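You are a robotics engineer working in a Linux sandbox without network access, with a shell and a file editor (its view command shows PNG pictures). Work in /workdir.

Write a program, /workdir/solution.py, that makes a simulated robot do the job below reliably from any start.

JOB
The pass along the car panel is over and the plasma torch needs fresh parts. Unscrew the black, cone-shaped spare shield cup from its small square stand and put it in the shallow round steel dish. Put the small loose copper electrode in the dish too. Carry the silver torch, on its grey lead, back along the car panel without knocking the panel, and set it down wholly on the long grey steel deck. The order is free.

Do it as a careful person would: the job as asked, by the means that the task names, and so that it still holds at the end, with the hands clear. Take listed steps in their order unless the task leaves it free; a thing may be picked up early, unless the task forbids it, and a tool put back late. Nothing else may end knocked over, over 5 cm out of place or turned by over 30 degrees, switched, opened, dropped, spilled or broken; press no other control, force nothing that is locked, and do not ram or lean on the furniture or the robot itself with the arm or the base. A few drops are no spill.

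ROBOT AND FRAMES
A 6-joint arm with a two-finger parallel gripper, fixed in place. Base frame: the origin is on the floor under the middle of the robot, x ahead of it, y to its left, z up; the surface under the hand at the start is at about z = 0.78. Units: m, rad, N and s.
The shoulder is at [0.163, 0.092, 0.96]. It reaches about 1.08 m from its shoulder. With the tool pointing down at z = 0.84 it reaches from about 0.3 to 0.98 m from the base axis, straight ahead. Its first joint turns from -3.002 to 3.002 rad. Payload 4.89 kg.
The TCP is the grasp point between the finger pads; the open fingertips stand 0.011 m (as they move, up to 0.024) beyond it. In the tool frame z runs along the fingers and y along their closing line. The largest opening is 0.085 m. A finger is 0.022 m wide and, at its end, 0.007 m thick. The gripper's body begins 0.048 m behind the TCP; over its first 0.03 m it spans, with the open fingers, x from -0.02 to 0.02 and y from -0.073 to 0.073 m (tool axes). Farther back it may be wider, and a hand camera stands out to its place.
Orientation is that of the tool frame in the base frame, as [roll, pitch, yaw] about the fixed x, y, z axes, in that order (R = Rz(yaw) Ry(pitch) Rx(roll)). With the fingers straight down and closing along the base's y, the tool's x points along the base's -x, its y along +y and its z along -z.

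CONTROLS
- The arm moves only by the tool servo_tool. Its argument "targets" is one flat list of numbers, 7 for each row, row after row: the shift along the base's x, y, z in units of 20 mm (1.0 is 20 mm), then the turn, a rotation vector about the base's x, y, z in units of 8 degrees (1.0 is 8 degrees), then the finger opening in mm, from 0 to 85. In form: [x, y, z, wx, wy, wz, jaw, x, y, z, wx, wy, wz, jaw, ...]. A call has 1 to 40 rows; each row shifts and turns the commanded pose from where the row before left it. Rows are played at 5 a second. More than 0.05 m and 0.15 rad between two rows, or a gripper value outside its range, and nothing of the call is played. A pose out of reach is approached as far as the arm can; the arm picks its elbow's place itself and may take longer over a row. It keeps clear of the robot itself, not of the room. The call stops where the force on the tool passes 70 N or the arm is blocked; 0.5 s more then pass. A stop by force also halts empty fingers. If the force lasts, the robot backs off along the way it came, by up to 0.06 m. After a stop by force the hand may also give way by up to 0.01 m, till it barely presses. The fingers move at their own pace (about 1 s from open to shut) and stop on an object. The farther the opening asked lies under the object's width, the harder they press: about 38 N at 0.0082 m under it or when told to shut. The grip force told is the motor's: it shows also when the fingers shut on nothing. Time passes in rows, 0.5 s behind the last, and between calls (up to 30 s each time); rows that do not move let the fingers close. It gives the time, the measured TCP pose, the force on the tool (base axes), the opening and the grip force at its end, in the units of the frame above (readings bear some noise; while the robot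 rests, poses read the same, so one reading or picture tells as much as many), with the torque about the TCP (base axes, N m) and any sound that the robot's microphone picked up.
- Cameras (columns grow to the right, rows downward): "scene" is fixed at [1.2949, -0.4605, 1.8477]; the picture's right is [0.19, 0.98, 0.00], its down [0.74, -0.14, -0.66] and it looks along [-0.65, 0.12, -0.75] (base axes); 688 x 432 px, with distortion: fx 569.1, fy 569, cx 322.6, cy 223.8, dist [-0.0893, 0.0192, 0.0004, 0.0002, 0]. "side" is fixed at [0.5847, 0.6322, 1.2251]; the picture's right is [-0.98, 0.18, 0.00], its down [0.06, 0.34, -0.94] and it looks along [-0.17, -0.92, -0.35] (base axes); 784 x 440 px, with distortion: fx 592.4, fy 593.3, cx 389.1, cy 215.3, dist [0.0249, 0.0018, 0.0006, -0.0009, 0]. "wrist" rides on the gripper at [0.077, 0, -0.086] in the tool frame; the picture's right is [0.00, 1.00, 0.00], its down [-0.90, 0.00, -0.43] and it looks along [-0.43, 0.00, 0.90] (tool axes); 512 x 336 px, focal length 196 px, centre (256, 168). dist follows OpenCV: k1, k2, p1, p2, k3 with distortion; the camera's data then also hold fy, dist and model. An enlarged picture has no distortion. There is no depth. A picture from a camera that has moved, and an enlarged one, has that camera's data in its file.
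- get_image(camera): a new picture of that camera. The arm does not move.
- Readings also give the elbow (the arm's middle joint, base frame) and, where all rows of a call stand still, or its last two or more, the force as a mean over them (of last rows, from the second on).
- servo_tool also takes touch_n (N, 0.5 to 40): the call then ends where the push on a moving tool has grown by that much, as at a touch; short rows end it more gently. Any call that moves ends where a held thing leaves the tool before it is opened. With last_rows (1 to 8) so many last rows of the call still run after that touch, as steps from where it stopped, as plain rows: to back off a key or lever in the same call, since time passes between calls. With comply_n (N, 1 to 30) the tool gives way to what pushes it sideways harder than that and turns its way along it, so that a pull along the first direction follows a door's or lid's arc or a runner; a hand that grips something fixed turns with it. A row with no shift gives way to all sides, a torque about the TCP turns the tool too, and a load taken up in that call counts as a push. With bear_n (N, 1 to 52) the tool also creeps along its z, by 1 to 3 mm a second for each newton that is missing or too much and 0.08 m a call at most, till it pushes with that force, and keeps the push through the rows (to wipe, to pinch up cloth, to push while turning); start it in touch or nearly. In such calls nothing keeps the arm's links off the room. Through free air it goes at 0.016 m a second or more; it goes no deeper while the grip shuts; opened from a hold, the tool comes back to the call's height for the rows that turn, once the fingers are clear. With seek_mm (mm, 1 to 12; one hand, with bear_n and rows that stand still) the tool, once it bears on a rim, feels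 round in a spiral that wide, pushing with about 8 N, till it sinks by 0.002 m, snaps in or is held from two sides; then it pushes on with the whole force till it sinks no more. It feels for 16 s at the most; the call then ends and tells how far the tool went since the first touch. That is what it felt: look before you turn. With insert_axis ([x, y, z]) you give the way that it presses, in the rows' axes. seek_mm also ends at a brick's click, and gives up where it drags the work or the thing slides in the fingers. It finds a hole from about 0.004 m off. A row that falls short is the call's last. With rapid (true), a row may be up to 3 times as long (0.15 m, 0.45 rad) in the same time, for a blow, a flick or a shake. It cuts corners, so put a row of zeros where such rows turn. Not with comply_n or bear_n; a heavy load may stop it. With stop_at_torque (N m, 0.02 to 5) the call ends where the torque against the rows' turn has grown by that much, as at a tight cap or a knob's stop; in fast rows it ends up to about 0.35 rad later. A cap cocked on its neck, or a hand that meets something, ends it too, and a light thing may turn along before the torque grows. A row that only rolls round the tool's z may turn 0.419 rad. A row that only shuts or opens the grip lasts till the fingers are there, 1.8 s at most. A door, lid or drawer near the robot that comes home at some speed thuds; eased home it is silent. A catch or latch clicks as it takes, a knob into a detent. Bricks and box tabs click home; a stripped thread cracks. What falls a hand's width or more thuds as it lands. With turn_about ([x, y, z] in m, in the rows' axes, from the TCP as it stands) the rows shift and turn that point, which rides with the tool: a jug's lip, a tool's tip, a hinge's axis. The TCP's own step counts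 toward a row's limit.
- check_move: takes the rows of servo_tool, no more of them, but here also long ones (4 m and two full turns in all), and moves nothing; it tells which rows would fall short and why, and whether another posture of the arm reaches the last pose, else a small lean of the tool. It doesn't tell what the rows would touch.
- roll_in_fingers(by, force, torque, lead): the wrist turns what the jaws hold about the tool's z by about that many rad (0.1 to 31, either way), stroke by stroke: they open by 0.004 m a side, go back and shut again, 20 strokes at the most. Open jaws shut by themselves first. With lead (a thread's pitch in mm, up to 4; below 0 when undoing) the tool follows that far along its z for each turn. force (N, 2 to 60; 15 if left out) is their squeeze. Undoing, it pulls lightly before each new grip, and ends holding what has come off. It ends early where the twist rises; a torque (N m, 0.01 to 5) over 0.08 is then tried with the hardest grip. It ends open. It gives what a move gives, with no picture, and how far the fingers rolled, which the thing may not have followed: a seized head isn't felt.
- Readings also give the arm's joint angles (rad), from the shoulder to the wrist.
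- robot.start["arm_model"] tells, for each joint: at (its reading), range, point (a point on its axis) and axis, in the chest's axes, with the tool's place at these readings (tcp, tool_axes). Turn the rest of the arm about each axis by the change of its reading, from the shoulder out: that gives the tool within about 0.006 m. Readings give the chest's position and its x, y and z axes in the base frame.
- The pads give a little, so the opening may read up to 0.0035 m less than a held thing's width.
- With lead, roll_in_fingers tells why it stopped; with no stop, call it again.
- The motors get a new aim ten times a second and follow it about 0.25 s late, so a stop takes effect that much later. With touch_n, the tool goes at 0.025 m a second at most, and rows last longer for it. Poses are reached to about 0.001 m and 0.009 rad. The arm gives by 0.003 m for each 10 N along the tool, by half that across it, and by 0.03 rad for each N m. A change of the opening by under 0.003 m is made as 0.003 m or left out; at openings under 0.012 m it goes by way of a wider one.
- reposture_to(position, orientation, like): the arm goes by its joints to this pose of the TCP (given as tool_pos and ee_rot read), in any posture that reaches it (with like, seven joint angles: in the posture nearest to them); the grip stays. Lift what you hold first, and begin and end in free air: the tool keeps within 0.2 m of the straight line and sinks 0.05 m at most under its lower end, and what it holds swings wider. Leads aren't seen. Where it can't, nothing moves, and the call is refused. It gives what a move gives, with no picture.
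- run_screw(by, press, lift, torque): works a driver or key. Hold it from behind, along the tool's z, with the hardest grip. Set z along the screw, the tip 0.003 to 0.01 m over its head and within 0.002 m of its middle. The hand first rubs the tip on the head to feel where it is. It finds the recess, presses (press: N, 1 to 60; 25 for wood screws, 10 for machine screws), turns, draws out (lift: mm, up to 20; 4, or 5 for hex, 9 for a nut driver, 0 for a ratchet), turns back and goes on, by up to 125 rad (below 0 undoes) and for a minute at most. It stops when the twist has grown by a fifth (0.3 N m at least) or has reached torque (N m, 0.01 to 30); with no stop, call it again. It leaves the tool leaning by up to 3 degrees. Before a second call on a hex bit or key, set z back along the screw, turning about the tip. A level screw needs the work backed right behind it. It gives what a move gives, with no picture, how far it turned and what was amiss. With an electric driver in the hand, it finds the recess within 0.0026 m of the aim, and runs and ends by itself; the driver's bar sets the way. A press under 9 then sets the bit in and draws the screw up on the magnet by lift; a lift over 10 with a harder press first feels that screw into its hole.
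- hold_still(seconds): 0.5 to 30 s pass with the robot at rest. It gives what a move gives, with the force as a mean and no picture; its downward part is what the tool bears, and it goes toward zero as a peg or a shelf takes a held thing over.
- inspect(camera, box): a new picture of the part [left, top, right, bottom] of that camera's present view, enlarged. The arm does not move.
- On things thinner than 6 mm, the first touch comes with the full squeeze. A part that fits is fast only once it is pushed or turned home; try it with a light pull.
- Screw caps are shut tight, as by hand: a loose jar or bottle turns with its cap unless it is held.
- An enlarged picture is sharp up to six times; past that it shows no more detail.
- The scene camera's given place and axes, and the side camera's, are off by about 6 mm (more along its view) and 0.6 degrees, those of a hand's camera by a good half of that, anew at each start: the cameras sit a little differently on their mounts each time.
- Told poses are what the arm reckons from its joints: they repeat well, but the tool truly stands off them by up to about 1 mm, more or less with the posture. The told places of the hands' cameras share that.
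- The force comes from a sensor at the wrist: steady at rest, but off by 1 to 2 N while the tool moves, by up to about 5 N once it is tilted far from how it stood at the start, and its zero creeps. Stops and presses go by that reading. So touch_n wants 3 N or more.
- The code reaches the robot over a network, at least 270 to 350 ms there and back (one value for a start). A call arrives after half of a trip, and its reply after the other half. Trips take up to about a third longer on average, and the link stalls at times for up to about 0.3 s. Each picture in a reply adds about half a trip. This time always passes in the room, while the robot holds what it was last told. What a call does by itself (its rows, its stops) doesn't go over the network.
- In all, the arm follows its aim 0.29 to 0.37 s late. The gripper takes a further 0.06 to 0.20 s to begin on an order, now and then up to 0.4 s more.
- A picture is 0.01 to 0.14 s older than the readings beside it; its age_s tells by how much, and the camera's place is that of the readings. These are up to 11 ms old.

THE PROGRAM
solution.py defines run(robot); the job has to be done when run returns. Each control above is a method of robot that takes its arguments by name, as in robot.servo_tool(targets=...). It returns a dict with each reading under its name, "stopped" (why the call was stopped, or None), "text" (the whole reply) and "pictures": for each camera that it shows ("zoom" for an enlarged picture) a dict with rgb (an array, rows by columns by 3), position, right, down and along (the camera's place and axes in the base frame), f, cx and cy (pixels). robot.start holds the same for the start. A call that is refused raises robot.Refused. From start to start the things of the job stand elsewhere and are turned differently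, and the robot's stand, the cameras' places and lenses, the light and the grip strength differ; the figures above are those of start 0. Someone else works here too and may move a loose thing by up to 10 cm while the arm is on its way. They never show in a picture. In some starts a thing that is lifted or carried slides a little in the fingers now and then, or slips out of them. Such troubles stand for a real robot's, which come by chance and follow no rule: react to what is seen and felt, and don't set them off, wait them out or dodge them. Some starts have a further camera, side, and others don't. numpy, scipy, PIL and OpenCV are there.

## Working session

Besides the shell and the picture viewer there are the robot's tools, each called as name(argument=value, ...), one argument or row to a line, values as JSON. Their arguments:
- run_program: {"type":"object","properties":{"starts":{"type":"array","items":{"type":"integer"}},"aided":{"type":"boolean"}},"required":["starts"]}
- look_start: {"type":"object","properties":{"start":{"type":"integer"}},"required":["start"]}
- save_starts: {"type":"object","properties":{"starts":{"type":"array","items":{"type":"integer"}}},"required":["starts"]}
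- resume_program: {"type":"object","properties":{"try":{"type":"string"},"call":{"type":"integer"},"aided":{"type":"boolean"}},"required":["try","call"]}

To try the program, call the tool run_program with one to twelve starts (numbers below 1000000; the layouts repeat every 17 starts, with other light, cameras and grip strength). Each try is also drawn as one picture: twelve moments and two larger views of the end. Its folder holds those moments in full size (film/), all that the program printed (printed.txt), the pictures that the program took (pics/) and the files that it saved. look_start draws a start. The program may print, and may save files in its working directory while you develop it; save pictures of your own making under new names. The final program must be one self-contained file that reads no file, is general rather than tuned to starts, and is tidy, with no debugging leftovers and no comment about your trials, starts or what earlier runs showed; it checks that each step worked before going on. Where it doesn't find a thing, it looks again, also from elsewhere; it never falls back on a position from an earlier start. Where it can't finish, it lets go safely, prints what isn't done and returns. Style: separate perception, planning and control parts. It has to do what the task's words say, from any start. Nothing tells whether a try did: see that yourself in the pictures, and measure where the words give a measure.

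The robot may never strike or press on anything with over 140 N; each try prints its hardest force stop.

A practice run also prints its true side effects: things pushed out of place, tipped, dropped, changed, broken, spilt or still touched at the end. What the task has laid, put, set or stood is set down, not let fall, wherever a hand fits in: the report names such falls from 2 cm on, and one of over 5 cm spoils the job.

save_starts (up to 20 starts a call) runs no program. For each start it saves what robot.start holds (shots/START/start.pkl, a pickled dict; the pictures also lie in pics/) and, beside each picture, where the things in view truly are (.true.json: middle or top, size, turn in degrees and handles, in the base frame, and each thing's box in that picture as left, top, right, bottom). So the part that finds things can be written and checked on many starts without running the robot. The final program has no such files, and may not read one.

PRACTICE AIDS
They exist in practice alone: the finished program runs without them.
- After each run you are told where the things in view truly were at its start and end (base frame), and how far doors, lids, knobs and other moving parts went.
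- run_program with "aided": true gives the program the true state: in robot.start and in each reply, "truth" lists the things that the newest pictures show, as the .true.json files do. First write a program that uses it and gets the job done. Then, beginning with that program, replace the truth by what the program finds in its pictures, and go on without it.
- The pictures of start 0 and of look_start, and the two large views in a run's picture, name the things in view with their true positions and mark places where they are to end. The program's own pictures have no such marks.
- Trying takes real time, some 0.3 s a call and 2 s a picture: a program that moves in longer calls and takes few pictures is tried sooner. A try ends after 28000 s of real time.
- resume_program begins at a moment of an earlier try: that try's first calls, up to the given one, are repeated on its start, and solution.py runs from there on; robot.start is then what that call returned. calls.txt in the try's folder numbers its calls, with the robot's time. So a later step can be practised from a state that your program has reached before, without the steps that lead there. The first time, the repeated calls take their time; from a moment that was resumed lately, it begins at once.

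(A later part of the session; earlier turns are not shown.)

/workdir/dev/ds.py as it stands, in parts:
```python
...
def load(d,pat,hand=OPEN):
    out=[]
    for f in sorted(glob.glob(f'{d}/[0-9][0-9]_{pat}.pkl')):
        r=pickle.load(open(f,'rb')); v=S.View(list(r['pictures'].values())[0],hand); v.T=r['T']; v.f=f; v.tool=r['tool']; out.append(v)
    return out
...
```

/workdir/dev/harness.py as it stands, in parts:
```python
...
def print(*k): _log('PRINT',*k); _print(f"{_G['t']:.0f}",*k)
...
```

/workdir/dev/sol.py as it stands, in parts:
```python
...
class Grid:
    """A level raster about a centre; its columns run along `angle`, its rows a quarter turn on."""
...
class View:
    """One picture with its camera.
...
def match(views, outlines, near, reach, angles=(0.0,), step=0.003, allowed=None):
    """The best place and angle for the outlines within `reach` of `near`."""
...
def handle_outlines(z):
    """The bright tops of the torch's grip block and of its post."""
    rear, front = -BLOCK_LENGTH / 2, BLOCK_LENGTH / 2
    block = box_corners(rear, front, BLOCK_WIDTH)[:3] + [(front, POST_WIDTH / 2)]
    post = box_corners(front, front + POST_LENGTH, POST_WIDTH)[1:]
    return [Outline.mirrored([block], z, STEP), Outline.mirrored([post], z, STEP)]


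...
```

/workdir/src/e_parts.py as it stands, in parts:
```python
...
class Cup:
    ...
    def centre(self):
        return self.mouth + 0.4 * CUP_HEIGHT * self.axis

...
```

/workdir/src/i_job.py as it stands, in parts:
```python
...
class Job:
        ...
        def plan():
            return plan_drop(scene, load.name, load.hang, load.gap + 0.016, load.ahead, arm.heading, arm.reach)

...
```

run_program(
  starts=[2001,2002,2003,2004,2005,2006,2007,2008,2009,2010,2011,2012],
)

```text
start 2001: the program ran to its end; ended at 294 s after 132 calls; force stops 0; side effects: none; picture: runs/035_start2001/film.png
truly, at the start (base frame, m): left cup stand middle [0.646, -0.179, 0.797], turned 135.0 degrees; spare shield cup middle [0.646, -0.179, 0.84], turned 135.0 degrees; steel parts dish middle [0.653, -0.016, 0.801], turned 135.0 degrees; spare electrode middle [0.782, -0.03, 0.785], turned 95.0 degrees; plasma torch middle [0.298, -0.636, 0.871], turned 133.0 degrees; steel deck top [1.138, -0.502, 0.78], turned 135.0 degrees; shield cup middle [0.379, -0.558, 0.809], turned 133.0 degrees; near right strap nut middle [0.598, -0.465, 0.812], turned 135.0 degrees; near right strap middle [0.625, -0.466, 0.805], turned to -0.0 degrees (shut 0.0, open 50.0)
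truly, at the end (base frame, m): left cup stand middle [0.646, -0.178, 0.797], turned 136.0 degrees; spare shield cup middle [0.642, -0.004, 0.831], turned 25.0 degrees; steel parts dish middle [0.653, -0.016, 0.801], turned 135.0 degrees; spare electrode middle [0.691, -0.013, 0.799], turned 94.0 degrees; plasma torch middle [0.829, -0.222, 0.872], turned 123.0 degrees; steel deck top [1.138, -0.502, 0.78], turned 135.0 degrees; tape measure middle [0.592, 0.058, 0.813], turned -145.0 degrees; shield cup middle [0.925, -0.162, 0.81], turned 123.0 degrees
truly, parts that move: near right strap turns from 0 (shut) to 50 (open) degrees: -0 at the start, -0 to -0 on the way, -0 at the end
Cup and electrode are in the dish, the torch is on the deck.

start 2002: the program ran to its end; ended at 319 s after 137 calls; force stops 0; side effects: none; picture: runs/035_start2002/film.png
truly, at the start (base frame, m): left cup stand middle [0.58, -0.184, 0.797], turned 135.0 degrees; spare shield cup middle [0.58, -0.184, 0.84], turned 135.0 degrees; steel parts dish middle [0.641, -0.02, 0.801], turned 51.0 degrees; spare electrode middle [0.82, -0.109, 0.785], turned 118.0 degrees; plasma torch middle [0.227, -0.636, 0.871], turned 133.0 degrees; steel deck top [1.068, -0.502, 0.78], turned 135.0 degrees; near right strap nut middle [0.527, -0.465, 0.812], turned 135.0 degrees; near right strap middle [0.554, -0.466, 0.805], turned to -0.0 degrees (shut 0.0, open 50.0); shield cup middle [0.309, -0.558, 0.809], turned 133.0 degrees; tape measure middle [0.527, 0.053, 0.813], turned -145.0 degrees
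truly, at the end (base frame, m): left cup stand middle [0.58, -0.184, 0.797], turned 135.0 degrees; spare shield cup middle [0.625, -0.021, 0.831], turned 70.0 degrees; steel parts dish middle [0.641, -0.02, 0.801], turned 51.0 degrees; spare electrode middle [0.67, -0.001, 0.799], turned 120.0 degrees; plasma torch middle [0.755, -0.215, 0.872], turned 123.0 degrees; steel deck top [1.068, -0.502, 0.78], turned 135.0 degrees; tape measure middle [0.527, 0.053, 0.813], turned -145.0 degrees; shield cup middle [0.85, -0.155, 0.81], turned 123.0 degrees
truly, parts that move: near right strap turns from 0 (shut) to 50 (open) degrees: -0 at the start, -0 to -0 on the way, -0 at the end
Cup and electrode are in the dish, the torch is on the deck.

start 2003: the program ran to its end; ended at 326 s after 138 calls; force stops 0; side effects: none; picture: runs/035_start2003/film.png
truly, at the start (base frame, m): left cup stand middle [0.71, 0.003, 0.797], turned 135.0 degrees; spare shield cup middle [0.71, 0.003, 0.84], turned 135.0 degrees; steel parts dish middle [0.757, 0.149, 0.801], turned -138.0 degrees; spare electrode middle [0.935, 0.025, 0.785], turned -12.0 degrees; plasma torch middle [0.298, -0.565, 0.871], turned 133.0 degrees; steel deck top [1.138, -0.431, 0.78], turned 135.0 degrees; tape measure middle [0.657, 0.24, 0.813], turned -145.0 degrees
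truly, at the end (base frame, m): left cup stand middle [0.71, 0.003, 0.797], turned 136.0 degrees; spare shield cup middle [0.751, 0.139, 0.831], turned 116.0 degrees; steel parts dish middle [0.757, 0.149, 0.801], turned -138.0 degrees; spare electrode middle [0.766, 0.183, 0.799], turned -11.0 degrees; plasma torch middle [0.826, -0.143, 0.872], turned 124.0 degrees; steel deck top [1.138, -0.431, 0.78], turned 135.0 degrees; tape measure middle [0.657, 0.24, 0.813], turned -145.0 degrees; shield cup middle [0.921, -0.082, 0.81], turned 124.0 degrees
truly, parts that move: near right strap turns from 0 (shut) to 50 (open) degrees: -0 at the start, -0 to -0 on the way, -0 at the end
Cup and electrode are in the dish, the torch is on the deck.

start 2004: the program ran to its end; ended at 396 s after 194 calls; force stops 0; side effects: none; picture: runs/035_start2004/film.png
truly, at the start (base frame, m): left cup stand middle [0.689, -0.152, 0.797], turned 135.0 degrees; spare shield cup middle [0.689, -0.152, 0.84], turned 135.0 degrees; steel parts dish middle [0.697, 0.011, 0.801], turned 135.0 degrees; spare electrode middle [0.842, -0.028, 0.785], turned -104.0 degrees; plasma torch middle [0.333, -0.6, 0.871], turned 133.0 degrees; steel deck top [1.174, -0.467, 0.78], turned 135.0 degrees; tape measure middle [0.636, 0.085, 0.813], turned -145.0 degrees
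truly, at the end (base frame, m): left cup stand middle [0.695, -0.158, 0.797], turned 136.0 degrees; spare shield cup middle [0.693, 0.027, 0.831], turned -5.0 degrees; steel parts dish middle [0.697, 0.011, 0.801], turned 135.0 degrees; spare electrode middle [0.739, 0.0, 0.806], turned -35.0 degrees; plasma torch middle [0.859, -0.185, 0.872], turned 124.0 degrees; steel deck top [1.174, -0.467, 0.78], turned 135.0 degrees; tape measure middle [0.636, 0.085, 0.813], turned -145.0 degrees; shield cup middle [0.954, -0.124, 0.81], turned 124.0 degrees
truly, parts that move: near right strap turns from 0 (shut) to 50 (open) degrees: -0 at the start, -0 to -0 on the way, -0 at the end
While trying to put the electrode in the dish: the electrode has slipped out of the fingers.
While trying to set the torch on the deck: the hand stopped in row 1: the force on the tool changed by as much as was asked; the commanded pose now lies on the row's line, as far along as the tool got.
While trying to put the electrode in the dish: the fingers shut to 0 mm on the electrode.
Cup and electrode are in the dish, the torch is on the deck.

start 2005: the program ran to its end; ended at 322 s after 134 calls; force stops 0; side effects: none; picture: runs/035_start2005/film.png
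truly, at the start (base frame, m): left cup stand middle [0.648, -0.129, 0.797], turned 135.0 degrees; spare shield cup middle [0.648, -0.129, 0.84], turned 135.0 degrees; steel parts dish middle [0.73, 0.071, 0.801], turned -124.0 degrees; spare electrode middle [0.608, 0.02, 0.785], turned 82.0 degrees; plasma torch middle [0.298, -0.636, 0.871], turned 133.0 degrees; steel deck top [1.138, -0.502, 0.78], turned 135.0 degrees; tape measure middle [0.595, 0.108, 0.813], turned -145.0 degrees
truly, at the end (base frame, m): left cup stand middle [0.648, -0.129, 0.797], turned 135.0 degrees; spare shield cup middle [0.723, 0.089, 0.831], turned -6.0 degrees; steel parts dish middle [0.73, 0.071, 0.801], turned -124.0 degrees; spare electrode middle [0.764, 0.056, 0.799], turned 62.0 degrees; plasma torch middle [0.83, -0.219, 0.872], turned 122.0 degrees; steel deck top [1.138, -0.502, 0.78], turned 135.0 degrees; tape measure middle [0.595, 0.108, 0.813], turned -145.0 degrees; shield cup middle [0.927, -0.161, 0.81], turned 122.0 degrees
truly, parts that move: near right strap turns from 0 (shut) to 50 (open) degrees: -0 at the start, -0 to -0 on the way, -0 at the end
Cup and electrode are in the dish, the torch is on the deck.

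start 2006: the program ran to its end; ended at 338 s after 141 calls; force stops 0; side effects: none; picture: runs/035_start2006/film.png
truly, at the start (base frame, m): left cup stand middle [0.624, -0.083, 0.797], turned 135.0 degrees; spare shield cup middle [0.624, -0.083, 0.84], turned 135.0 degrees; steel parts dish middle [0.481, 0.054, 0.801], turned -135.0 degrees; spare electrode middle [0.789, -0.247, 0.785], turned -92.0 degrees; plasma torch middle [0.227, -0.636, 0.871], turned 133.0 degrees; steel deck top [1.068, -0.502, 0.78], turned 135.0 degrees; tape measure middle [0.571, 0.154, 0.813], turned -145.0 degrees
truly, at the end (base frame, m): left cup stand middle [0.625, -0.082, 0.797], turned 137.0 degrees; spare shield cup middle [0.463, 0.05, 0.831], turned 68.0 degrees; steel parts dish middle [0.481, 0.054, 0.801], turned -135.0 degrees; spare electrode middle [0.512, 0.052, 0.799], turned -91.0 degrees; plasma torch middle [0.759, -0.219, 0.872], turned 123.0 degrees; steel deck top [1.068, -0.502, 0.78], turned 135.0 degrees; tape measure middle [0.571, 0.154, 0.813], turned -145.0 degrees
truly, parts that move: near right strap turns from 0 (shut) to 50 (open) degrees: -0 at the start, -0 to -0 on the way, -0 at the end
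Cup and electrode are in the dish, the torch is on the deck.

start 2007: the program ran to its end; ended at 322 s after 136 calls; force stops 0; side effects: none; picture: runs/035_start2007/film.png
truly, at the start (base frame, m): left cup stand middle [0.668, -0.039, 0.797], turned 135.0 degrees; spare shield cup middle [0.668, -0.039, 0.84], turned 135.0 degrees; steel parts dish middle [0.766, 0.053, 0.801], turned -49.0 degrees; spare electrode middle [0.83, -0.194, 0.785], turned -134.0 degrees; plasma torch middle [0.262, -0.6, 0.871], turned 133.0 degrees; steel deck top [1.103, -0.467, 0.78], turned 135.0 degrees; tape measure middle [0.615, 0.198, 0.813], turned -145.0 degrees
truly, at the end (base frame, m): left cup stand middle [0.668, -0.039, 0.797], turned 136.0 degrees; spare shield cup middle [0.768, 0.076, 0.831], turned -8.0 degrees; steel parts dish middle [0.766, 0.053, 0.801], turned -49.0 degrees; spare electrode middle [0.789, 0.03, 0.799], turned -135.0 degrees; plasma torch middle [0.799, -0.185, 0.872], turned 123.0 degrees; steel deck top [1.103, -0.467, 0.78], turned 135.0 degrees; shield cup middle [0.894, -0.125, 0.81], turned 123.0 degrees; tape measure middle [0.615, 0.198, 0.813], turned -145.0 degrees
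truly, parts that move: near right strap turns from 0 (shut) to 50 (open) degrees: -0 at the start, -0 to -0 on the way, -0 at the end
Cup and electrode are in the dish, the torch is on the deck.

start 2008: the program ran to its end; ended at 307 s after 134 calls; force stops 0; side effects: none; picture: runs/035_start2008/film.png
truly, at the start (base frame, m): left cup stand middle [0.608, -0.212, 0.797], turned 135.0 degrees; spare shield cup middle [0.608, -0.212, 0.84], turned 135.0 degrees; steel parts dish middle [0.74, -0.008, 0.801], turned 44.0 degrees; spare electrode middle [0.841, -0.084, 0.785], turned -169.0 degrees; plasma torch middle [0.227, -0.636, 0.871], turned 133.0 degrees; shield cup middle [0.309, -0.558, 0.809], turned 133.0 degrees; near right strap nut middle [0.527, -0.465, 0.812], turned 135.0 degrees; near right strap middle [0.554, -0.466, 0.805], turned to -0.0 degrees (shut 0.0, open 50.0)
truly, at the end (base frame, m): left cup stand middle [0.608, -0.212, 0.797], turned 136.0 degrees; spare shield cup middle [0.738, 0.008, 0.831], turned -5.0 degrees; steel parts dish middle [0.74, -0.008, 0.801], turned 44.0 degrees; spare electrode middle [0.757, -0.037, 0.799], turned -147.0 degrees; plasma torch middle [0.756, -0.221, 0.872], turned 123.0 degrees; steel deck top [1.068, -0.502, 0.78], turned 135.0 degrees; shield cup middle [0.852, -0.162, 0.81], turned 123.0 degrees; tape measure middle [0.555, 0.025, 0.813], turned -145.0 degrees
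truly, parts that move: near right strap turns from 0 (shut) to 50 (open) degrees: -0 at the start, -0 to -0 on the way, -0 at the end
Cup and electrode are in the dish, the torch is on the deck.

start 2009: the program ran to its end; ended at 321 s after 139 calls; force stops 0; side effects: none; picture: runs/035_start2009/film.png
truly, at the start (base frame, m): left cup stand middle [0.607, -0.1, 0.797], turned 135.0 degrees; spare shield cup middle [0.607, -0.1, 0.84], turned 135.0 degrees; steel parts dish middle [0.798, 0.037, 0.801], turned -40.0 degrees; spare electrode middle [0.772, -0.241, 0.785], turned -31.0 degrees; plasma torch middle [0.262, -0.6, 0.871], turned 133.0 degrees; steel deck top [1.103, -0.467, 0.78], turned 135.0 degrees; shield cup middle [0.344, -0.523, 0.809], turned 133.0 degrees; near right strap nut middle [0.562, -0.429, 0.812], turned 135.0 degrees; near right strap middle [0.589, -0.43, 0.805], turned to -0.0 degrees (shut 0.0, open 50.0)
truly, at the end (base frame, m): left cup stand middle [0.608, -0.099, 0.797], turned 136.0 degrees; spare shield cup middle [0.788, 0.057, 0.831], turned -6.0 degrees; steel parts dish middle [0.798, 0.037, 0.801], turned -39.0 degrees; spare electrode middle [0.781, 0.002, 0.799], turned -31.0 degrees; plasma torch middle [0.798, -0.185, 0.872], turned 122.0 degrees; steel deck top [1.103, -0.467, 0.78], turned 135.0 degrees; shield cup middle [0.894, -0.126, 0.81], turned 122.0 degrees; tape measure middle [0.554, 0.137, 0.813], turned -145.0 degrees
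truly, parts that move: near right strap turns from 0 (shut) to 50 (open) degrees: -0 at the start, -0 to -0 on the way, -0 at the end; near left strap turns from 0 (shut) to 50 (open) degrees: 0 at the start, 0 to 0 on the way, 0 at the end
Cup and electrode are in the dish, the torch is on the deck.

start 2010: the program ran to its end; ended at 303 s after 133 calls; force stops 0; side effects: none; picture: runs/035_start2010/film.png
truly, at the start (base frame, m): left cup stand middle [0.682, -0.095, 0.797], turned 135.0 degrees; spare shield cup middle [0.682, -0.095, 0.84], turned 135.0 degrees; steel parts dish middle [0.689, 0.067, 0.801], turned 135.0 degrees; spare electrode middle [0.763, -0.059, 0.785], turned 28.0 degrees; plasma torch middle [0.262, -0.671, 0.871], turned 133.0 degrees; steel deck top [1.103, -0.537, 0.78], turned 135.0 degrees; near right strap nut middle [0.562, -0.5, 0.812], turned 135.0 degrees; shield cup middle [0.344, -0.594, 0.809], turned 133.0 degrees; near right strap middle [0.589, -0.501, 0.805], turned to -0.0 degrees (shut 0.0, open 50.0)
truly, at the end (base frame, m): left cup stand middle [0.682, -0.095, 0.797], turned 135.0 degrees; spare shield cup middle [0.679, 0.086, 0.831], turned -7.0 degrees; steel parts dish middle [0.689, 0.067, 0.801], turned 135.0 degrees; spare electrode middle [0.709, 0.03, 0.799], turned 29.0 degrees; plasma torch middle [0.801, -0.253, 0.872], turned 123.0 degrees; steel deck top [1.103, -0.537, 0.78], turned 135.0 degrees; tape measure middle [0.629, 0.142, 0.813], turned -145.0 degrees; shield cup middle [0.897, -0.194, 0.81], turned 123.0 degrees
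truly, parts that move: near right strap turns from 0 (shut) to 50 (open) degrees: -0 at the start, -0 to -0 on the way, -0 at the end
Cup and electrode are in the dish, the torch is on the deck.

start 2011: the program ran to its end; ended at 316 s after 138 calls; force stops 0; side effects: none; picture: runs/035_start2011/film.png
truly, at the start (base frame, m): left cup stand middle [0.671, -0.204, 0.797], turned 135.0 degrees; spare shield cup middle [0.671, -0.204, 0.84], turned 135.0 degrees; steel parts dish middle [0.678, -0.042, 0.801], turned 135.0 degrees; spare electrode middle [0.918, -0.239, 0.785], turned 179.0 degrees; plasma torch middle [0.298, -0.636, 0.871], turned 133.0 degrees; shield cup middle [0.379, -0.558, 0.809], turned 133.0 degrees
truly, at the end (base frame, m): left cup stand middle [0.672, -0.204, 0.797], turned 135.0 degrees; spare shield cup middle [0.674, -0.024, 0.831], turned -5.0 degrees; steel parts dish middle [0.678, -0.042, 0.801], turned 135.0 degrees; spare electrode middle [0.679, -0.079, 0.799], turned 179.0 degrees; plasma torch middle [0.831, -0.219, 0.872], turned 123.0 degrees; steel deck top [1.138, -0.502, 0.78], turned 135.0 degrees; tape measure middle [0.618, 0.033, 0.813], turned -145.0 degrees; shield cup middle [0.927, -0.159, 0.81], turned 123.0 degrees
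truly, parts that move: near right strap turns from 0 (shut) to 50 (open) degrees: -0 at the start, -0 to -0 on the way, -0 at the end
Cup and electrode are in the dish, the torch is on the deck.

start 2012: the program ran to its end; ended at 536 s after 232 calls; force stops 0; side effects: none; picture: runs/035_start2012/film.png
truly, at the start (base frame, m): left cup stand middle [0.646, -0.132, 0.797], turned 135.0 degrees; spare shield cup middle [0.646, -0.132, 0.84], turned 135.0 degrees; steel parts dish middle [0.75, -0.026, 0.801], turned -51.0 degrees; spare electrode middle [0.706, 0.174, 0.785], turned 0.0 degrees; plasma torch middle [0.298, -0.636, 0.871], turned 133.0 degrees; steel deck top [1.138, -0.502, 0.78], turned 135.0 degrees; near right strap nut middle [0.598, -0.465, 0.812], turned 135.0 degrees; near right strap middle [0.625, -0.466, 0.805], turned to -0.0 degrees (shut 0.0, open 50.0); tape measure middle [0.592, 0.105, 0.813], turned -145.0 degrees
truly, at the end (base frame, m): left cup stand middle [0.646, -0.132, 0.797], turned 135.0 degrees; spare shield cup middle [0.742, -0.043, 0.831], turned 114.0 degrees; steel parts dish middle [0.75, -0.026, 0.801], turned -51.0 degrees; spare electrode middle [0.751, 0.009, 0.799], turned -1.0 degrees; plasma torch middle [0.738, -0.274, 0.874], turned 120.0 degrees; steel deck top [1.138, -0.502, 0.78], turned 135.0 degrees; shield cup middle [0.839, -0.225, 0.813], turned 120.0 degrees; tape measure middle [0.592, 0.105, 0.813], turned -145.0 degrees
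truly, parts that move: near right strap turns from 0 (shut) to 50 (open) degrees: -0 at the start, -0 to -0 on the way, 0 at the end
While trying to set the torch on the deck: the hand stopped in row 5: the held thing left the tool; the commanded pose is now the measured one.
While trying to set the torch on the deck: the hand stopped in row 6: the held thing left the tool; the commanded pose is now the measured one.
While trying to set the torch on the deck: the hand stopped in row 3: the held thing left the tool; the commanded pose is now the measured one.
While trying to set the torch on the deck: the torch is not seen standing anywhere.
While trying to set the torch on the deck: the torch is not seen standing anywhere.
Not done: set the torch on the deck.
```

View /workdir/runs/035_start2012/film.png

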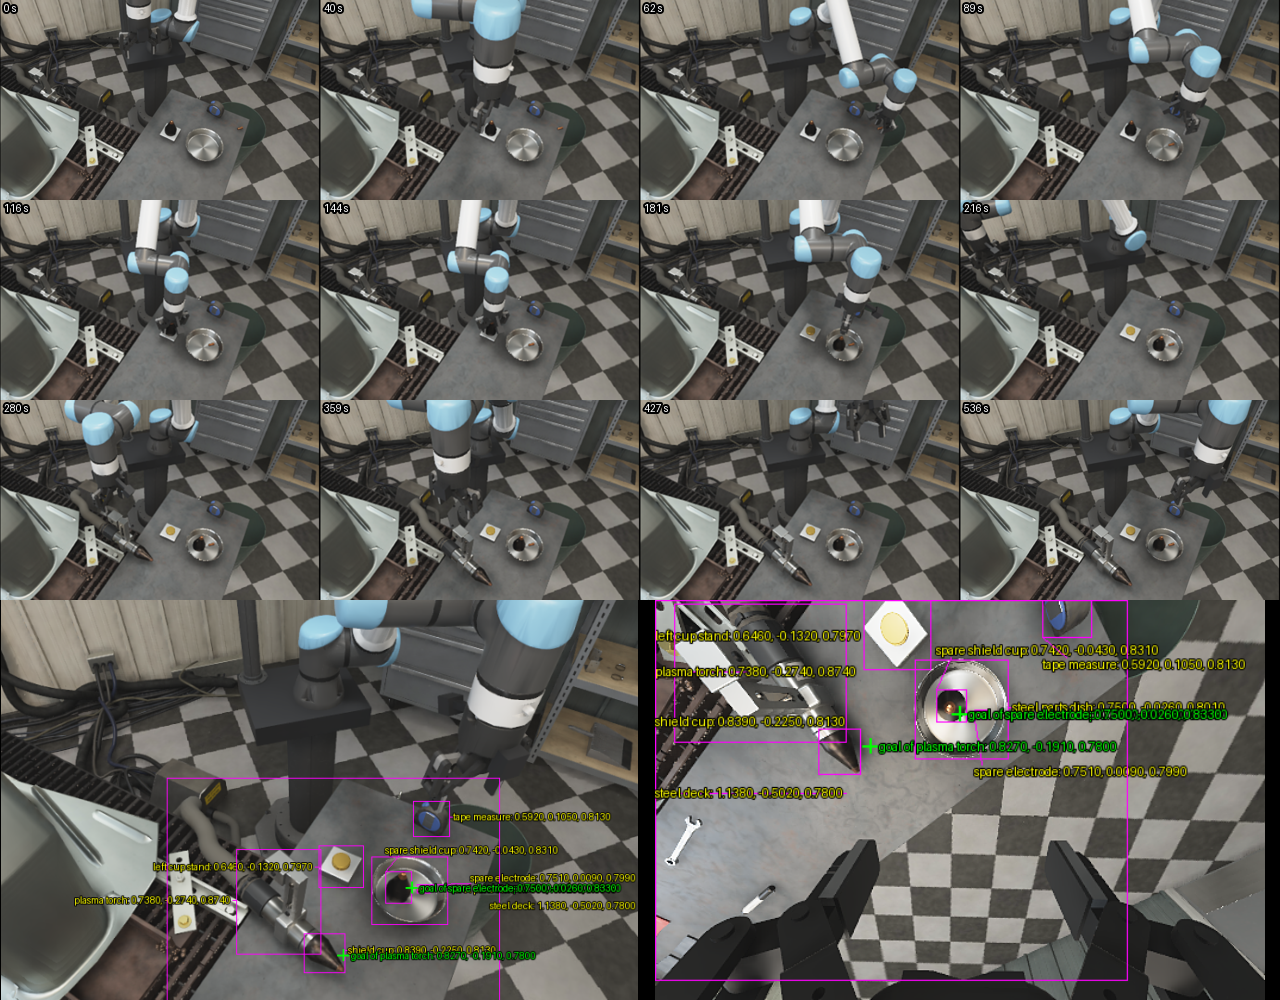

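```bash
cd /workdir && cat runs/035_start2012/printed.txt; sed -n '100,232p' runs/035_start2012/calls.txt | awk '{printf "%s:%s:%s ", $1,$2,substr($4,1,3)}'; echo; ls runs/035_start2012/pics | grep png | tr '\n' ' '; cat dev/pm.py
```

```text
While trying to set the torch on the deck: the hand stopped in row 5: the held thing left the tool; the commanded pose is now the measured one.
While trying to set the torch on the deck: the hand stopped in row 6: the held thing left the tool; the commanded pose is now the measured one.
While trying to set the torch on the deck: the hand stopped in row 3: the held thing left the tool; the commanded pose is now the measured one.
While trying to set the torch on the deck: the torch is not seen standing anywhere.
While trying to set the torch on the deck: the torch is not seen standing anywhere.
Not done: set the torch on the deck.
100:222.8:get 101:225.5:ser 102:225.8:get 103:230.6:ser 104:230.9:get 105:237.9:ser 106:238.2:get 107:246.5:ser 108:246.8:get 109:251.0:ser 110:251.3:get 111:258.7:ser 112:260.4:ser 113:262.4:ser 114:264.1:ser 115:266.6:ser 116:267.9:ser 117:271.5:ser 118:271.8:get 119:273.5:ser 120:273.8:get 121:280.2:ser 122:280.6:get 123:282.3:ser 124:285.4:ser 125:286.8:ser 126:288.9:ser 127:289.2:get 128:292.8:ser 129:293.1:get 130:300.7:ser 131:302.4:ser 132:304.4:ser 133:306.1:ser 134:308.6:ser 135:310.0:ser 136:313.5:ser 137:313.8:get 138:315.5:ser 139:315.8:get 140:322.3:ser 141:322.6:get 142:324.1:ser 143:327.3:ser 144:328.6:ser 145:330.9:ser 146:331.2:get 147:334.9:ser 148:335.2:get 149:340.2:ser 150:341.9:ser 151:343.8:ser 152:345.5:ser 153:348.3:ser 154:349.6:ser 155:353.1:ser 156:353.4:get 157:355.1:ser 158:355.4:get 159:359.3:ser 160:365.4:ser 161:365.8:get 162:368.2:ser 163:368.6:get 164:371.1:ser 165:371.4:get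 166:374.2:ser 167:374.6:get 168:377.9:ser 169:378.2:get 170:380.7:ser 171:381.0:get 172:392.1:ser 173:397.7:ser 174:398.0:get 175:400.7:ser 176:401.0:get 177:403.7:ser 178:404.0:get 179:407.1:ser 180:407.4:get 181:410.9:ser 182:411.2:get 183:414.1:ser 184:414.4:get 185:426.7:ser 186:428.2:ser 187:430.0:ser 188:431.5:ser 189:434.0:ser 190:437.4:ser 191:437.7:get 192:438.2:ins 193:441.1:ser 194:444.6:ser 195:444.9:get 196:446.6:ser 197:446.9:get 198:450.6:ser 199:457.9:ser 200:458.2:get 201:460.7:ser 202:461.0:get 203:463.5:ser 204:463.8:get 205:466.7:ser 206:467.0:get 207:470.3:ser 208:470.6:get 209:473.1:ser 210:473.4:get 211:487.0:ser 212:492.6:ser 213:492.9:get 214:495.7:ser 215:496.0:get 216:498.7:ser 217:499.0:get 218:502.1:ser 219:502.4:get 220:505.9:ser 221:506.2:get 222:508.9:ser 223:509.3:get 224:521.0:ser 225:522.5:ser 226:524.3:ser 227:525.8:ser 228:528.1:ser 229:531.5:ser 230:531.8:get 231:532.3:ins 232:535.4:ser 
000_scene.png 000_side.png 000_wrist.png 004_wrist.png 006_wrist.png 009_wrist.png 011_wrist.png 014_wrist.png 016_wrist.png 020_wrist.png 022_wrist.png 026_zoom.png 030_zoom.png 043_wrist.png 052_wrist.png 053_zoom.png 057_zoom.png 060_zoom.png 065_wrist.png 079_wrist.png 096_wrist.png 104_wrist.png 105_zoom.png 109_wrist.png 111_wrist.png 115_wrist.png 117_wrist.png 119_wrist.png 125_wrist.png 127_wrist.png 130_wrist.png 132_wrist.png 135_wrist.png 137_wrist.png 146_wrist.png 148_wrist.png 151_wrist.png 156_wrist.png 158_wrist.png 167_wrist.png 169_wrist.png 172_wrist.png 177_wrist.png 179_wrist.png 188_wrist.png 190_wrist.png 194_wrist.png 196_wrist.png 198_wrist.png 200_wrist.png 202_wrist.png 205_wrist.png 208_wrist.png 210_wrist.png 213_wrist.png 215_wrist.png 217_wrist.png 219_wrist.png 227_wrist.png 228_zoom.png 231_wrist.png 233_wrist.png 237_wrist.png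 239_wrist.png 241_wrist.png 243_wrist.png 245_wrist.png 247_wrist.png 251_wrist.png 253_wrist.png 255_wrist.png 257_wrist.png 259_wrist.png 261_wrist.png 269_wrist.png 270_zoom.png import sys,glob
from PIL import Image, ImageDraw
run,ns=sys.argv[1],sys.argv[2].split(','); cols=int(sys.argv[3]) if len(sys.argv)>3 else 3
W,H=512,336
im=Image.new('RGB',(W*cols,H*((len(ns)+cols-1)//cols)))
for i,n in enumerate(ns):
    f=[g for g in glob.glob(f'runs/{run}/pics/{int(n):03d}_*.png') if 'scene' not in g and 'side' not in g][0]
    p=Image.open(f).convert('RGB').resize((W,H))
    ImageDraw.Draw(p).text((4,4),n,fill=(255,255,0))
    im.paste(p,(i%cols*W,i//cols*H))
im.save('dev/a.png')
```

```bash
cd /workdir && python3 dev/pm.py 035_start2012 167,169,172,179,188,190,196,198,200 3
```

```text
(no output)
```

View /workdir/dev/a.png

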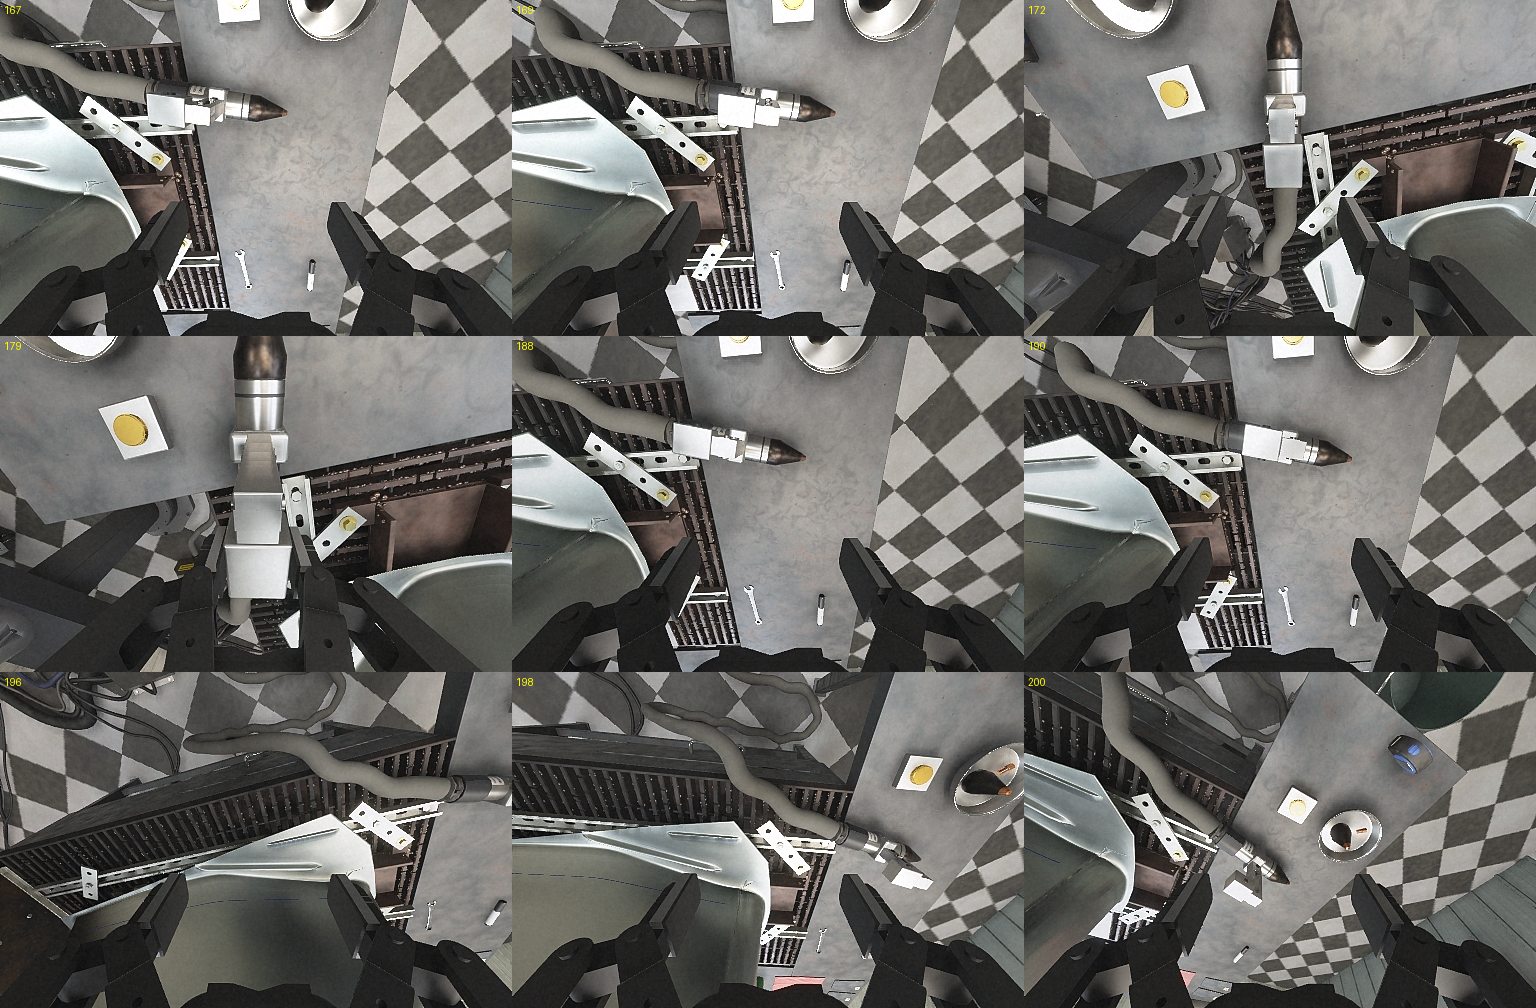

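```bash
cd /workdir && cat runs/035_start2012/pics/188_wrist.json | head -c 700; echo; cat > dev/t_t2.py <<'EOF'
import sys,json,glob; sys.path.insert(0,'/workdir')
import numpy as np
from PIL import Image
import importlib.util
src=''.join(open(f).read() for f in sorted(glob.glob('/workdir/src/[a-z]_*.py')))
import types; S=types.ModuleType('S'); sys.modules['S']=S; exec(compile(src,'S','exec'),S.__dict__)
def pv(run,n,hand=(0.09,0.5,2.8*0.085)):
    f=[g for g in glob.glob(f'/workdir/runs/{run}/pics/{int(n):03d}_*.png') if 'scene' not in g and 'side' not in g][0]
    j=json.load(open(f[:-4]+'.json')); j=j.get('camera',j) if isinstance(j.get('camera'),dict) else j
    j['rgb']=np.array(Image.open(f).convert('RGB'))
    return S.View(j,hand)
def parts(views,s):
    out=S.handle_outlines(S.BLOCK_TOP_Z)+S.BARREL_OUTLINES
    return [round(S.match(views,[o],s.centre,0.001,[s.angle],0.002).score,2) for o in out],[round(S.match(views,[o],s.centre,0.02,s.angle+np.radians([-4,0,4]),0.002).score,2) for o in out]
if __name__=='__main__':
    run='035_start2012'
    out=S.handle_outlines(S.BLOCK_TOP_Z)+S.BARREL_OUTLINES
    for ns in ([125,127],[146,148],[167,169],[188,190],[188],[190],[194,196,198,200,202,205]):
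        vs=[pv(run,n) for n in ns]
        near=np.array([0.70,-0.3,0]) if ns[0]>130 else np.array([0.55,-0.42,0])
        r=S.match(vs,out,near,0.2,np.radians(np.arange(0,360,4)),0.004)
        print(ns,r.centre.round(3),round(np.degrees(r.angle)),round(r.score,2),*parts(vs,r))
        for z in (0,):
            for dz in (-0.006,0,0.006,0.012):
                b=S.match(vs,S.handle_outlines(S.BLOCK_TOP_Z+dz),r.centre,0.03,r.angle+np.radians([-4,0,4]),0.002); print('    ',dz,b.centre.round(3),round(b.score,2))
EOF
python3 dev/t_t2.py
```

```text
{"position": [0.7611, -0.1879, 1.2045], "right": [0.755, 0.6557, -0.0017], "down": [0.5921, -0.6805, 0.4315], "along": [0.2819, -0.3268, -0.9021], "f": 195.8, "cx": 256.0, "cy": 168.0, "age_s": 0.089}
[125, 127] [ 0.366 -0.488  0.   ] 216 0.24 [0.0, -0.0, 0.68, 0.4, -0.0] [0.0, 0.0, 0.74, 0.43, 0.0]
     -0.006 [ 0.338 -0.498  0.   ] 0.09
     0 [ 0.344 -0.506  0.   ] 0.09
     0.006 [ 0.344 -0.506  0.   ] 0.08
     0.012 [ 0.346 -0.51   0.   ] 0.06
[146, 148] [ 0.624 -0.344  0.   ] 36 0.63 [0.74, 0.79, 0.27, 0.46, 0.66] [0.75, 0.84, 0.31, 0.62, 0.75]
     -0.006 [ 0.624 -0.346  0.   ] 0.78
     0 [ 0.624 -0.344  0.   ] 0.76
     0.006 [ 0.624 -0.344  0.   ] 0.71
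     0.012 [ 0.622 -0.342  0.   ] 0.63
[167, 169] [ 0.692 -0.3    0.   ] 32 0.57 [0.68, 0.72, 0.22, 0.3, 0.7] [0.83, 0.85, 0.34, 0.46, 0.74]
     -0.006 [ 0.692 -0.298  0.   ] 0.84
     0 [ 0.692 -0.298  0.   ] 0.83
     0.006 [ 0.694 -0.294  0.   ] 0.77
     0.012 [ 0.694 -0.292  0.   ] 0.69
[188, 190] [ 0.672 -0.344  0.   ] 44 0.41 [0.13, 0.8, 0.36, 0.29, -0.0] [0.41, 0.81, 0.42, 0.4, 0.11]
     -0.006 [ 0.672 -0.348  0.   ] 0.51
     0 [ 0.674 -0.346  0.   ] 0.52
     0.006 [ 0.672 -0.346  0.   ] 0.52
     0.012 [ 0.672 -0.344  0.   ] 0.51
[188] [ 0.676 -0.336  0.   ] 40 0.47 [-0.03, 0.59, 0.37, 0.76, -0.0] [0.55, 0.78, 0.46, 0.85, 0.26]
     -0.006 [ 0.668 -0.35   0.   ] 0.5
     0 [ 0.67  -0.346  0.   ] 0.52
     0.006 [ 0.672 -0.344  0.   ] 0.55
     0.012 [ 0.674 -0.34   0.   ] 0.56
[190] [ 0.672 -0.38   0.   ] 172 0.43 [0.45, 0.67, 0.21, 0.33, -0.0] [0.48, 0.91, 0.29, 0.55, 0.0]
     -0.006 [ 0.648 -0.382  0.   ] 0.67
     0 [ 0.648 -0.378  0.   ] 0.66
     0.006 [ 0.652 -0.376  0.   ] 0.63
     0.012 [ 0.658 -0.374  0.   ] 0.66
[194, 196, 198, 200, 202, 205] [ 0.54  -0.396  0.   ] 188 0.3 [0.16, 0.23, 0.59, 0.03, -0.0] [0.24, 0.31, 0.77, 0.16, 0.0]
     -0.006 [ 0.524 -0.402  0.   ] 0.27
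     0 [ 0.52 -0.4   0.  ] 0.23
     0.006 [ 0.554 -0.382  0.   ] 0.26
     0.012 [ 0.53 -0.39  0.  ] 0.25
```

```bash
cd /workdir && cat > /tmp/t.py <<'EOF'
import sys; sys.path.insert(0,'/workdir/dev')
from t_t2 import *
import cv2
run='035_start2012'
out=S.handle_outlines(S.BLOCK_TOP_Z)+S.BARREL_OUTLINES
for ns in ([188,190],[188],[190],[196,198,200,202]):
    vs=[pv(run,n) for n in ns]
    r=S.match(vs,out,np.array([0.735,-0.275,0]),0.035,np.radians(np.arange(22,39,2)),0.002)
    print(ns,r.centre.round(3),round(np.degrees(r.angle)),round(r.score,2),*parts(vs,r))
ims=[]
for n in (169,188,190):
    v=pv(run,n); g=S.Grid([0.735,-0.275,0],(0.2,0.09),0.0005,np.radians(30))
    row=[]
    for z in (S.BLOCK_TOP_Z,S.BARREL_Z):
        p,_=v.plan(v.rgb,g,z); row.append(np.clip(p,0,255).astype(np.uint8)[::-1])
    ims.append(np.hstack(row))
Image.fromarray(np.vstack(ims)).save('/workdir/dev/a.png')
EOF
python3 /tmp/t.py
```

```text
[188, 190] [ 0.713 -0.271  0.   ] 22 0.34 [0.66, 0.45, -0.34, 0.34, 0.59] [0.81, 0.69, 0.31, 0.45, 0.72]
[188] [ 0.713 -0.271  0.   ] 22 0.43 [0.77, 0.76, -0.36, 0.27, 0.69] [0.82, 0.88, 0.25, 0.51, 0.77]
[190] [ 0.715 -0.275  0.   ] 22 0.3 [0.76, 0.14, -0.22, 0.44, 0.4] [0.84, 0.88, 0.39, 0.46, 0.72]
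[196, 198, 200, 202] [ 0.725 -0.287  0.   ] 28 0.19 [0.0, 0.1, 0.34, 0.36, 0.13] [0.24, 0.45, 0.49, 0.42, 0.18]
```

View /workdir/dev/a.png

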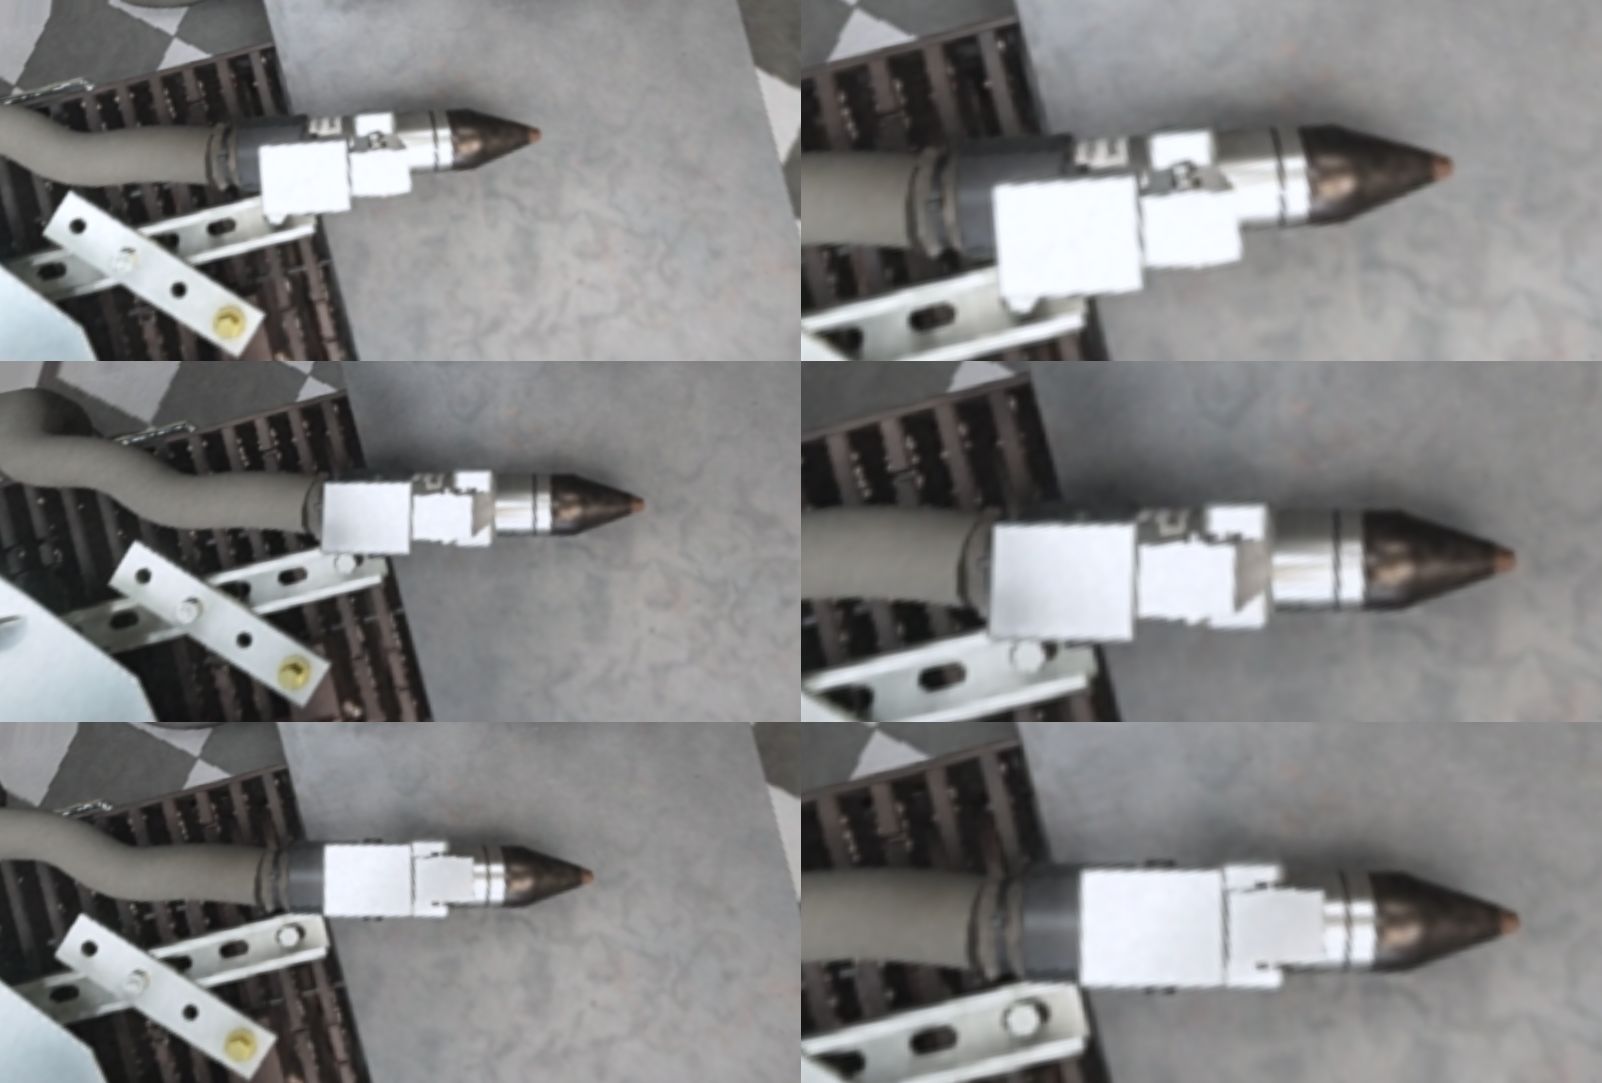

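```bash
cd /workdir && cat > solution.py <<'EOF'
import numpy as np
def show(tag,r):
    print(tag,round(r['time'],1),np.round(r['tool_pos'],4),'F',np.round(r.get('mean force',r['ft_force']),1),'T',np.round(r['ft_torque'],2),'gap',r['finger_gap'],'grip',r['grip_force'],r['stopped'])
def run(robot):
    show('start',robot.start)
    for k in range(2): show('still',robot.servo_tool(targets=[0,0,0,0,0,0,0]*3))
    d=np.array([np.cos(np.radians(30)),np.sin(np.radians(30)),0])
    for k in range(8):
        r=robot.servo_tool(targets=[*(d*0.25),0,0,0,0]*3,touch_n=25); show('move',r)
        if r['stopped']: break
EOF
cat dev/tdrop.py
```

```text
def _tdrop(robot):
    job=Job(robot); arm=job.arm; job.survey(); sc=job.scene
    k=int(abs(robot.start['pictures']['wrist']['rgb'].sum()))%5
    n=[0]; at=(4,6,7,8,7)[k]; orig=job.block_height
    def hook():
        n[0]+=1
        if n[0]==at:
            print('DROP at',at,_uv(arm.position)); arm.set_jaw(0.042); arm.set_jaw(0); arm.look(); t=_T['plasma torch']; print('gap',arm.gap,_uv(t['centre']),t['yaw'],t['tilt'])
            if arm.gap<0.03: raise Setback('dropped')
        return orig()
    job.block_height=hook
    for _ in range(4):
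        if sc.torch_on_deck() or not job.attempt('torch',job.move_torch): break
    print('RESULT',sc.torch_on_deck())
_run=_tdrop
```

resume_program(
  try="035_start2012",
  call=147,
  aided=true,
)

```text
start 2012: the program ran to its end; ended at 350 s after 10 calls; force stops 0; side effects: torch is still touched; picture: runs/036_start2012/film.png
truly, at the start (base frame, m): left cup stand middle [0.646, -0.132, 0.797], turned 135.0 degrees; spare shield cup middle [0.646, -0.132, 0.84], turned 135.0 degrees; steel parts dish middle [0.75, -0.026, 0.801], turned -51.0 degrees; spare electrode middle [0.706, 0.174, 0.785], turned 0.0 degrees; plasma torch middle [0.298, -0.636, 0.871], turned 133.0 degrees; steel deck top [1.138, -0.502, 0.78], turned 135.0 degrees; near right strap nut middle [0.598, -0.465, 0.812], turned 135.0 degrees; near right strap middle [0.625, -0.466, 0.805], turned to -0.0 degrees (shut 0.0, open 50.0); tape measure middle [0.592, 0.105, 0.813], turned -145.0 degrees
truly, at the end (base frame, m): left cup stand middle [0.646, -0.132, 0.797], turned 135.0 degrees; spare shield cup middle [0.742, -0.043, 0.831], turned 114.0 degrees; steel parts dish middle [0.75, -0.026, 0.801], turned -51.0 degrees; spare electrode middle [0.751, 0.009, 0.799], turned -1.0 degrees; plasma torch middle [0.801, -0.239, 0.884], turned 122.0 degrees; steel deck top [1.138, -0.502, 0.78], turned 135.0 degrees; shield cup middle [0.897, -0.18, 0.822], turned 122.0 degrees; near right strap middle [0.625, -0.466, 0.805], turned to 0.0 degrees (shut 0.0, open 50.0); near right strap nut middle [0.598, -0.465, 0.812], turned 135.0 degrees; tape measure middle [0.592, 0.105, 0.813], turned -145.0 degrees
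truly, parts that move: near right strap turns from 0 (shut) to 50 (open) degrees: -0 at the start, -0 to -0 on the way, 0 at the end
start 334.9 [ 0.6924 -0.2999  0.9928] F [-5.2  1.  -9.2] T [0.12 0.06 0.14] gap 0.0359 grip 20.1 None
still 336.4 [ 0.6927 -0.3002  0.9949] F [ -3.1  -1.8 -16.4] T [-0.17 -0.18  0.15] gap 0.0359 grip 19.6 None
still 337.9 [ 0.6927 -0.3002  0.9949] F [ -3.1  -1.9 -16.4] T [-0.18 -0.18  0.15] gap 0.0359 grip 20.3 None
move 339.5 [ 0.7054 -0.2929  0.995 ] F [ -2.3  -2.2 -17.6] T [-0.23 -0.25  0.13] gap 0.0363 grip 19.9 None
move 341.0 [ 0.7183 -0.2858  0.9955] F [ -3.3  -2.3 -16. ] T [-0.1  -0.06  0.07] gap 0.0359 grip 19.6 None
move 342.5 [ 0.7309 -0.2779  0.9956] F [ -4.3  -2.1 -16. ] T [-0.09 -0.13  0.05] gap 0.0359 grip 19.7 None
move 344.1 [ 0.7436 -0.2705  0.9944] F [ -4.1  -1.7 -16. ] T [-0.08 -0.05 -0.01] gap 0.0359 grip 19.5 None
move 345.6 [ 0.7567 -0.2633  0.995 ] F [ -4.1  -1.9 -16.4] T [-0.04 -0.02 -0.03] gap 0.0359 grip 20.1 None
move 347.2 [ 0.7699 -0.2554  0.9946] F [ -3.9  -1.6 -16.2] T [-0.07  0.02 -0.05] gap 0.0359 grip 19.8 None
move 348.7 [ 0.7825 -0.2479  0.995 ] F [ -4.4  -1.8 -15.7] T [-0.04 -0.01 -0.05] gap 0.0359 grip 20.0 None
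move 350.2 [ 0.7953 -0.2403  0.9951] F [ -4.4  -1.7 -16.2] T [-0.03  0.   -0.06] gap 0.0359 grip 19.8 None
```

```bash
cd /workdir && cat > solution.py <<'EOF'
import numpy as np
def run(robot):
    def show(tag,r):
        p=robot.get_image(camera='wrist'); t=[x for x in p['truth'] if 'plasma' in x['name']]
        t=t[0] if t else {}
        print(tag,round(r['time'],1),np.round(r['tool_pos'],4),'F',np.round(r.get('mean force',r['ft_force']),1),'T',np.round(r['ft_torque'],2),'gap',r['finger_gap'],'grip',r['grip_force'],r['stopped'],{k:v for k,v in t.items() if k in('centre','middle','tilt')})
    show('start',robot.start)
    for k in range(3): show('lift',robot.servo_tool(targets=[0,0,0.3,0,0,0,0]*3))
    for k in range(4): show('still',robot.servo_tool(targets=[0,0,0,0,0,0,0]*8))
    d=np.array([np.cos(np.radians(30)),np.sin(np.radians(30)),0])
    for k in range(6):
        r=robot.servo_tool(targets=[*(d*0.25),0,0,0,0]*3,touch_n=25); show('move',r)
        if r['stopped']: break
EOF
```

```text
(no output)
```

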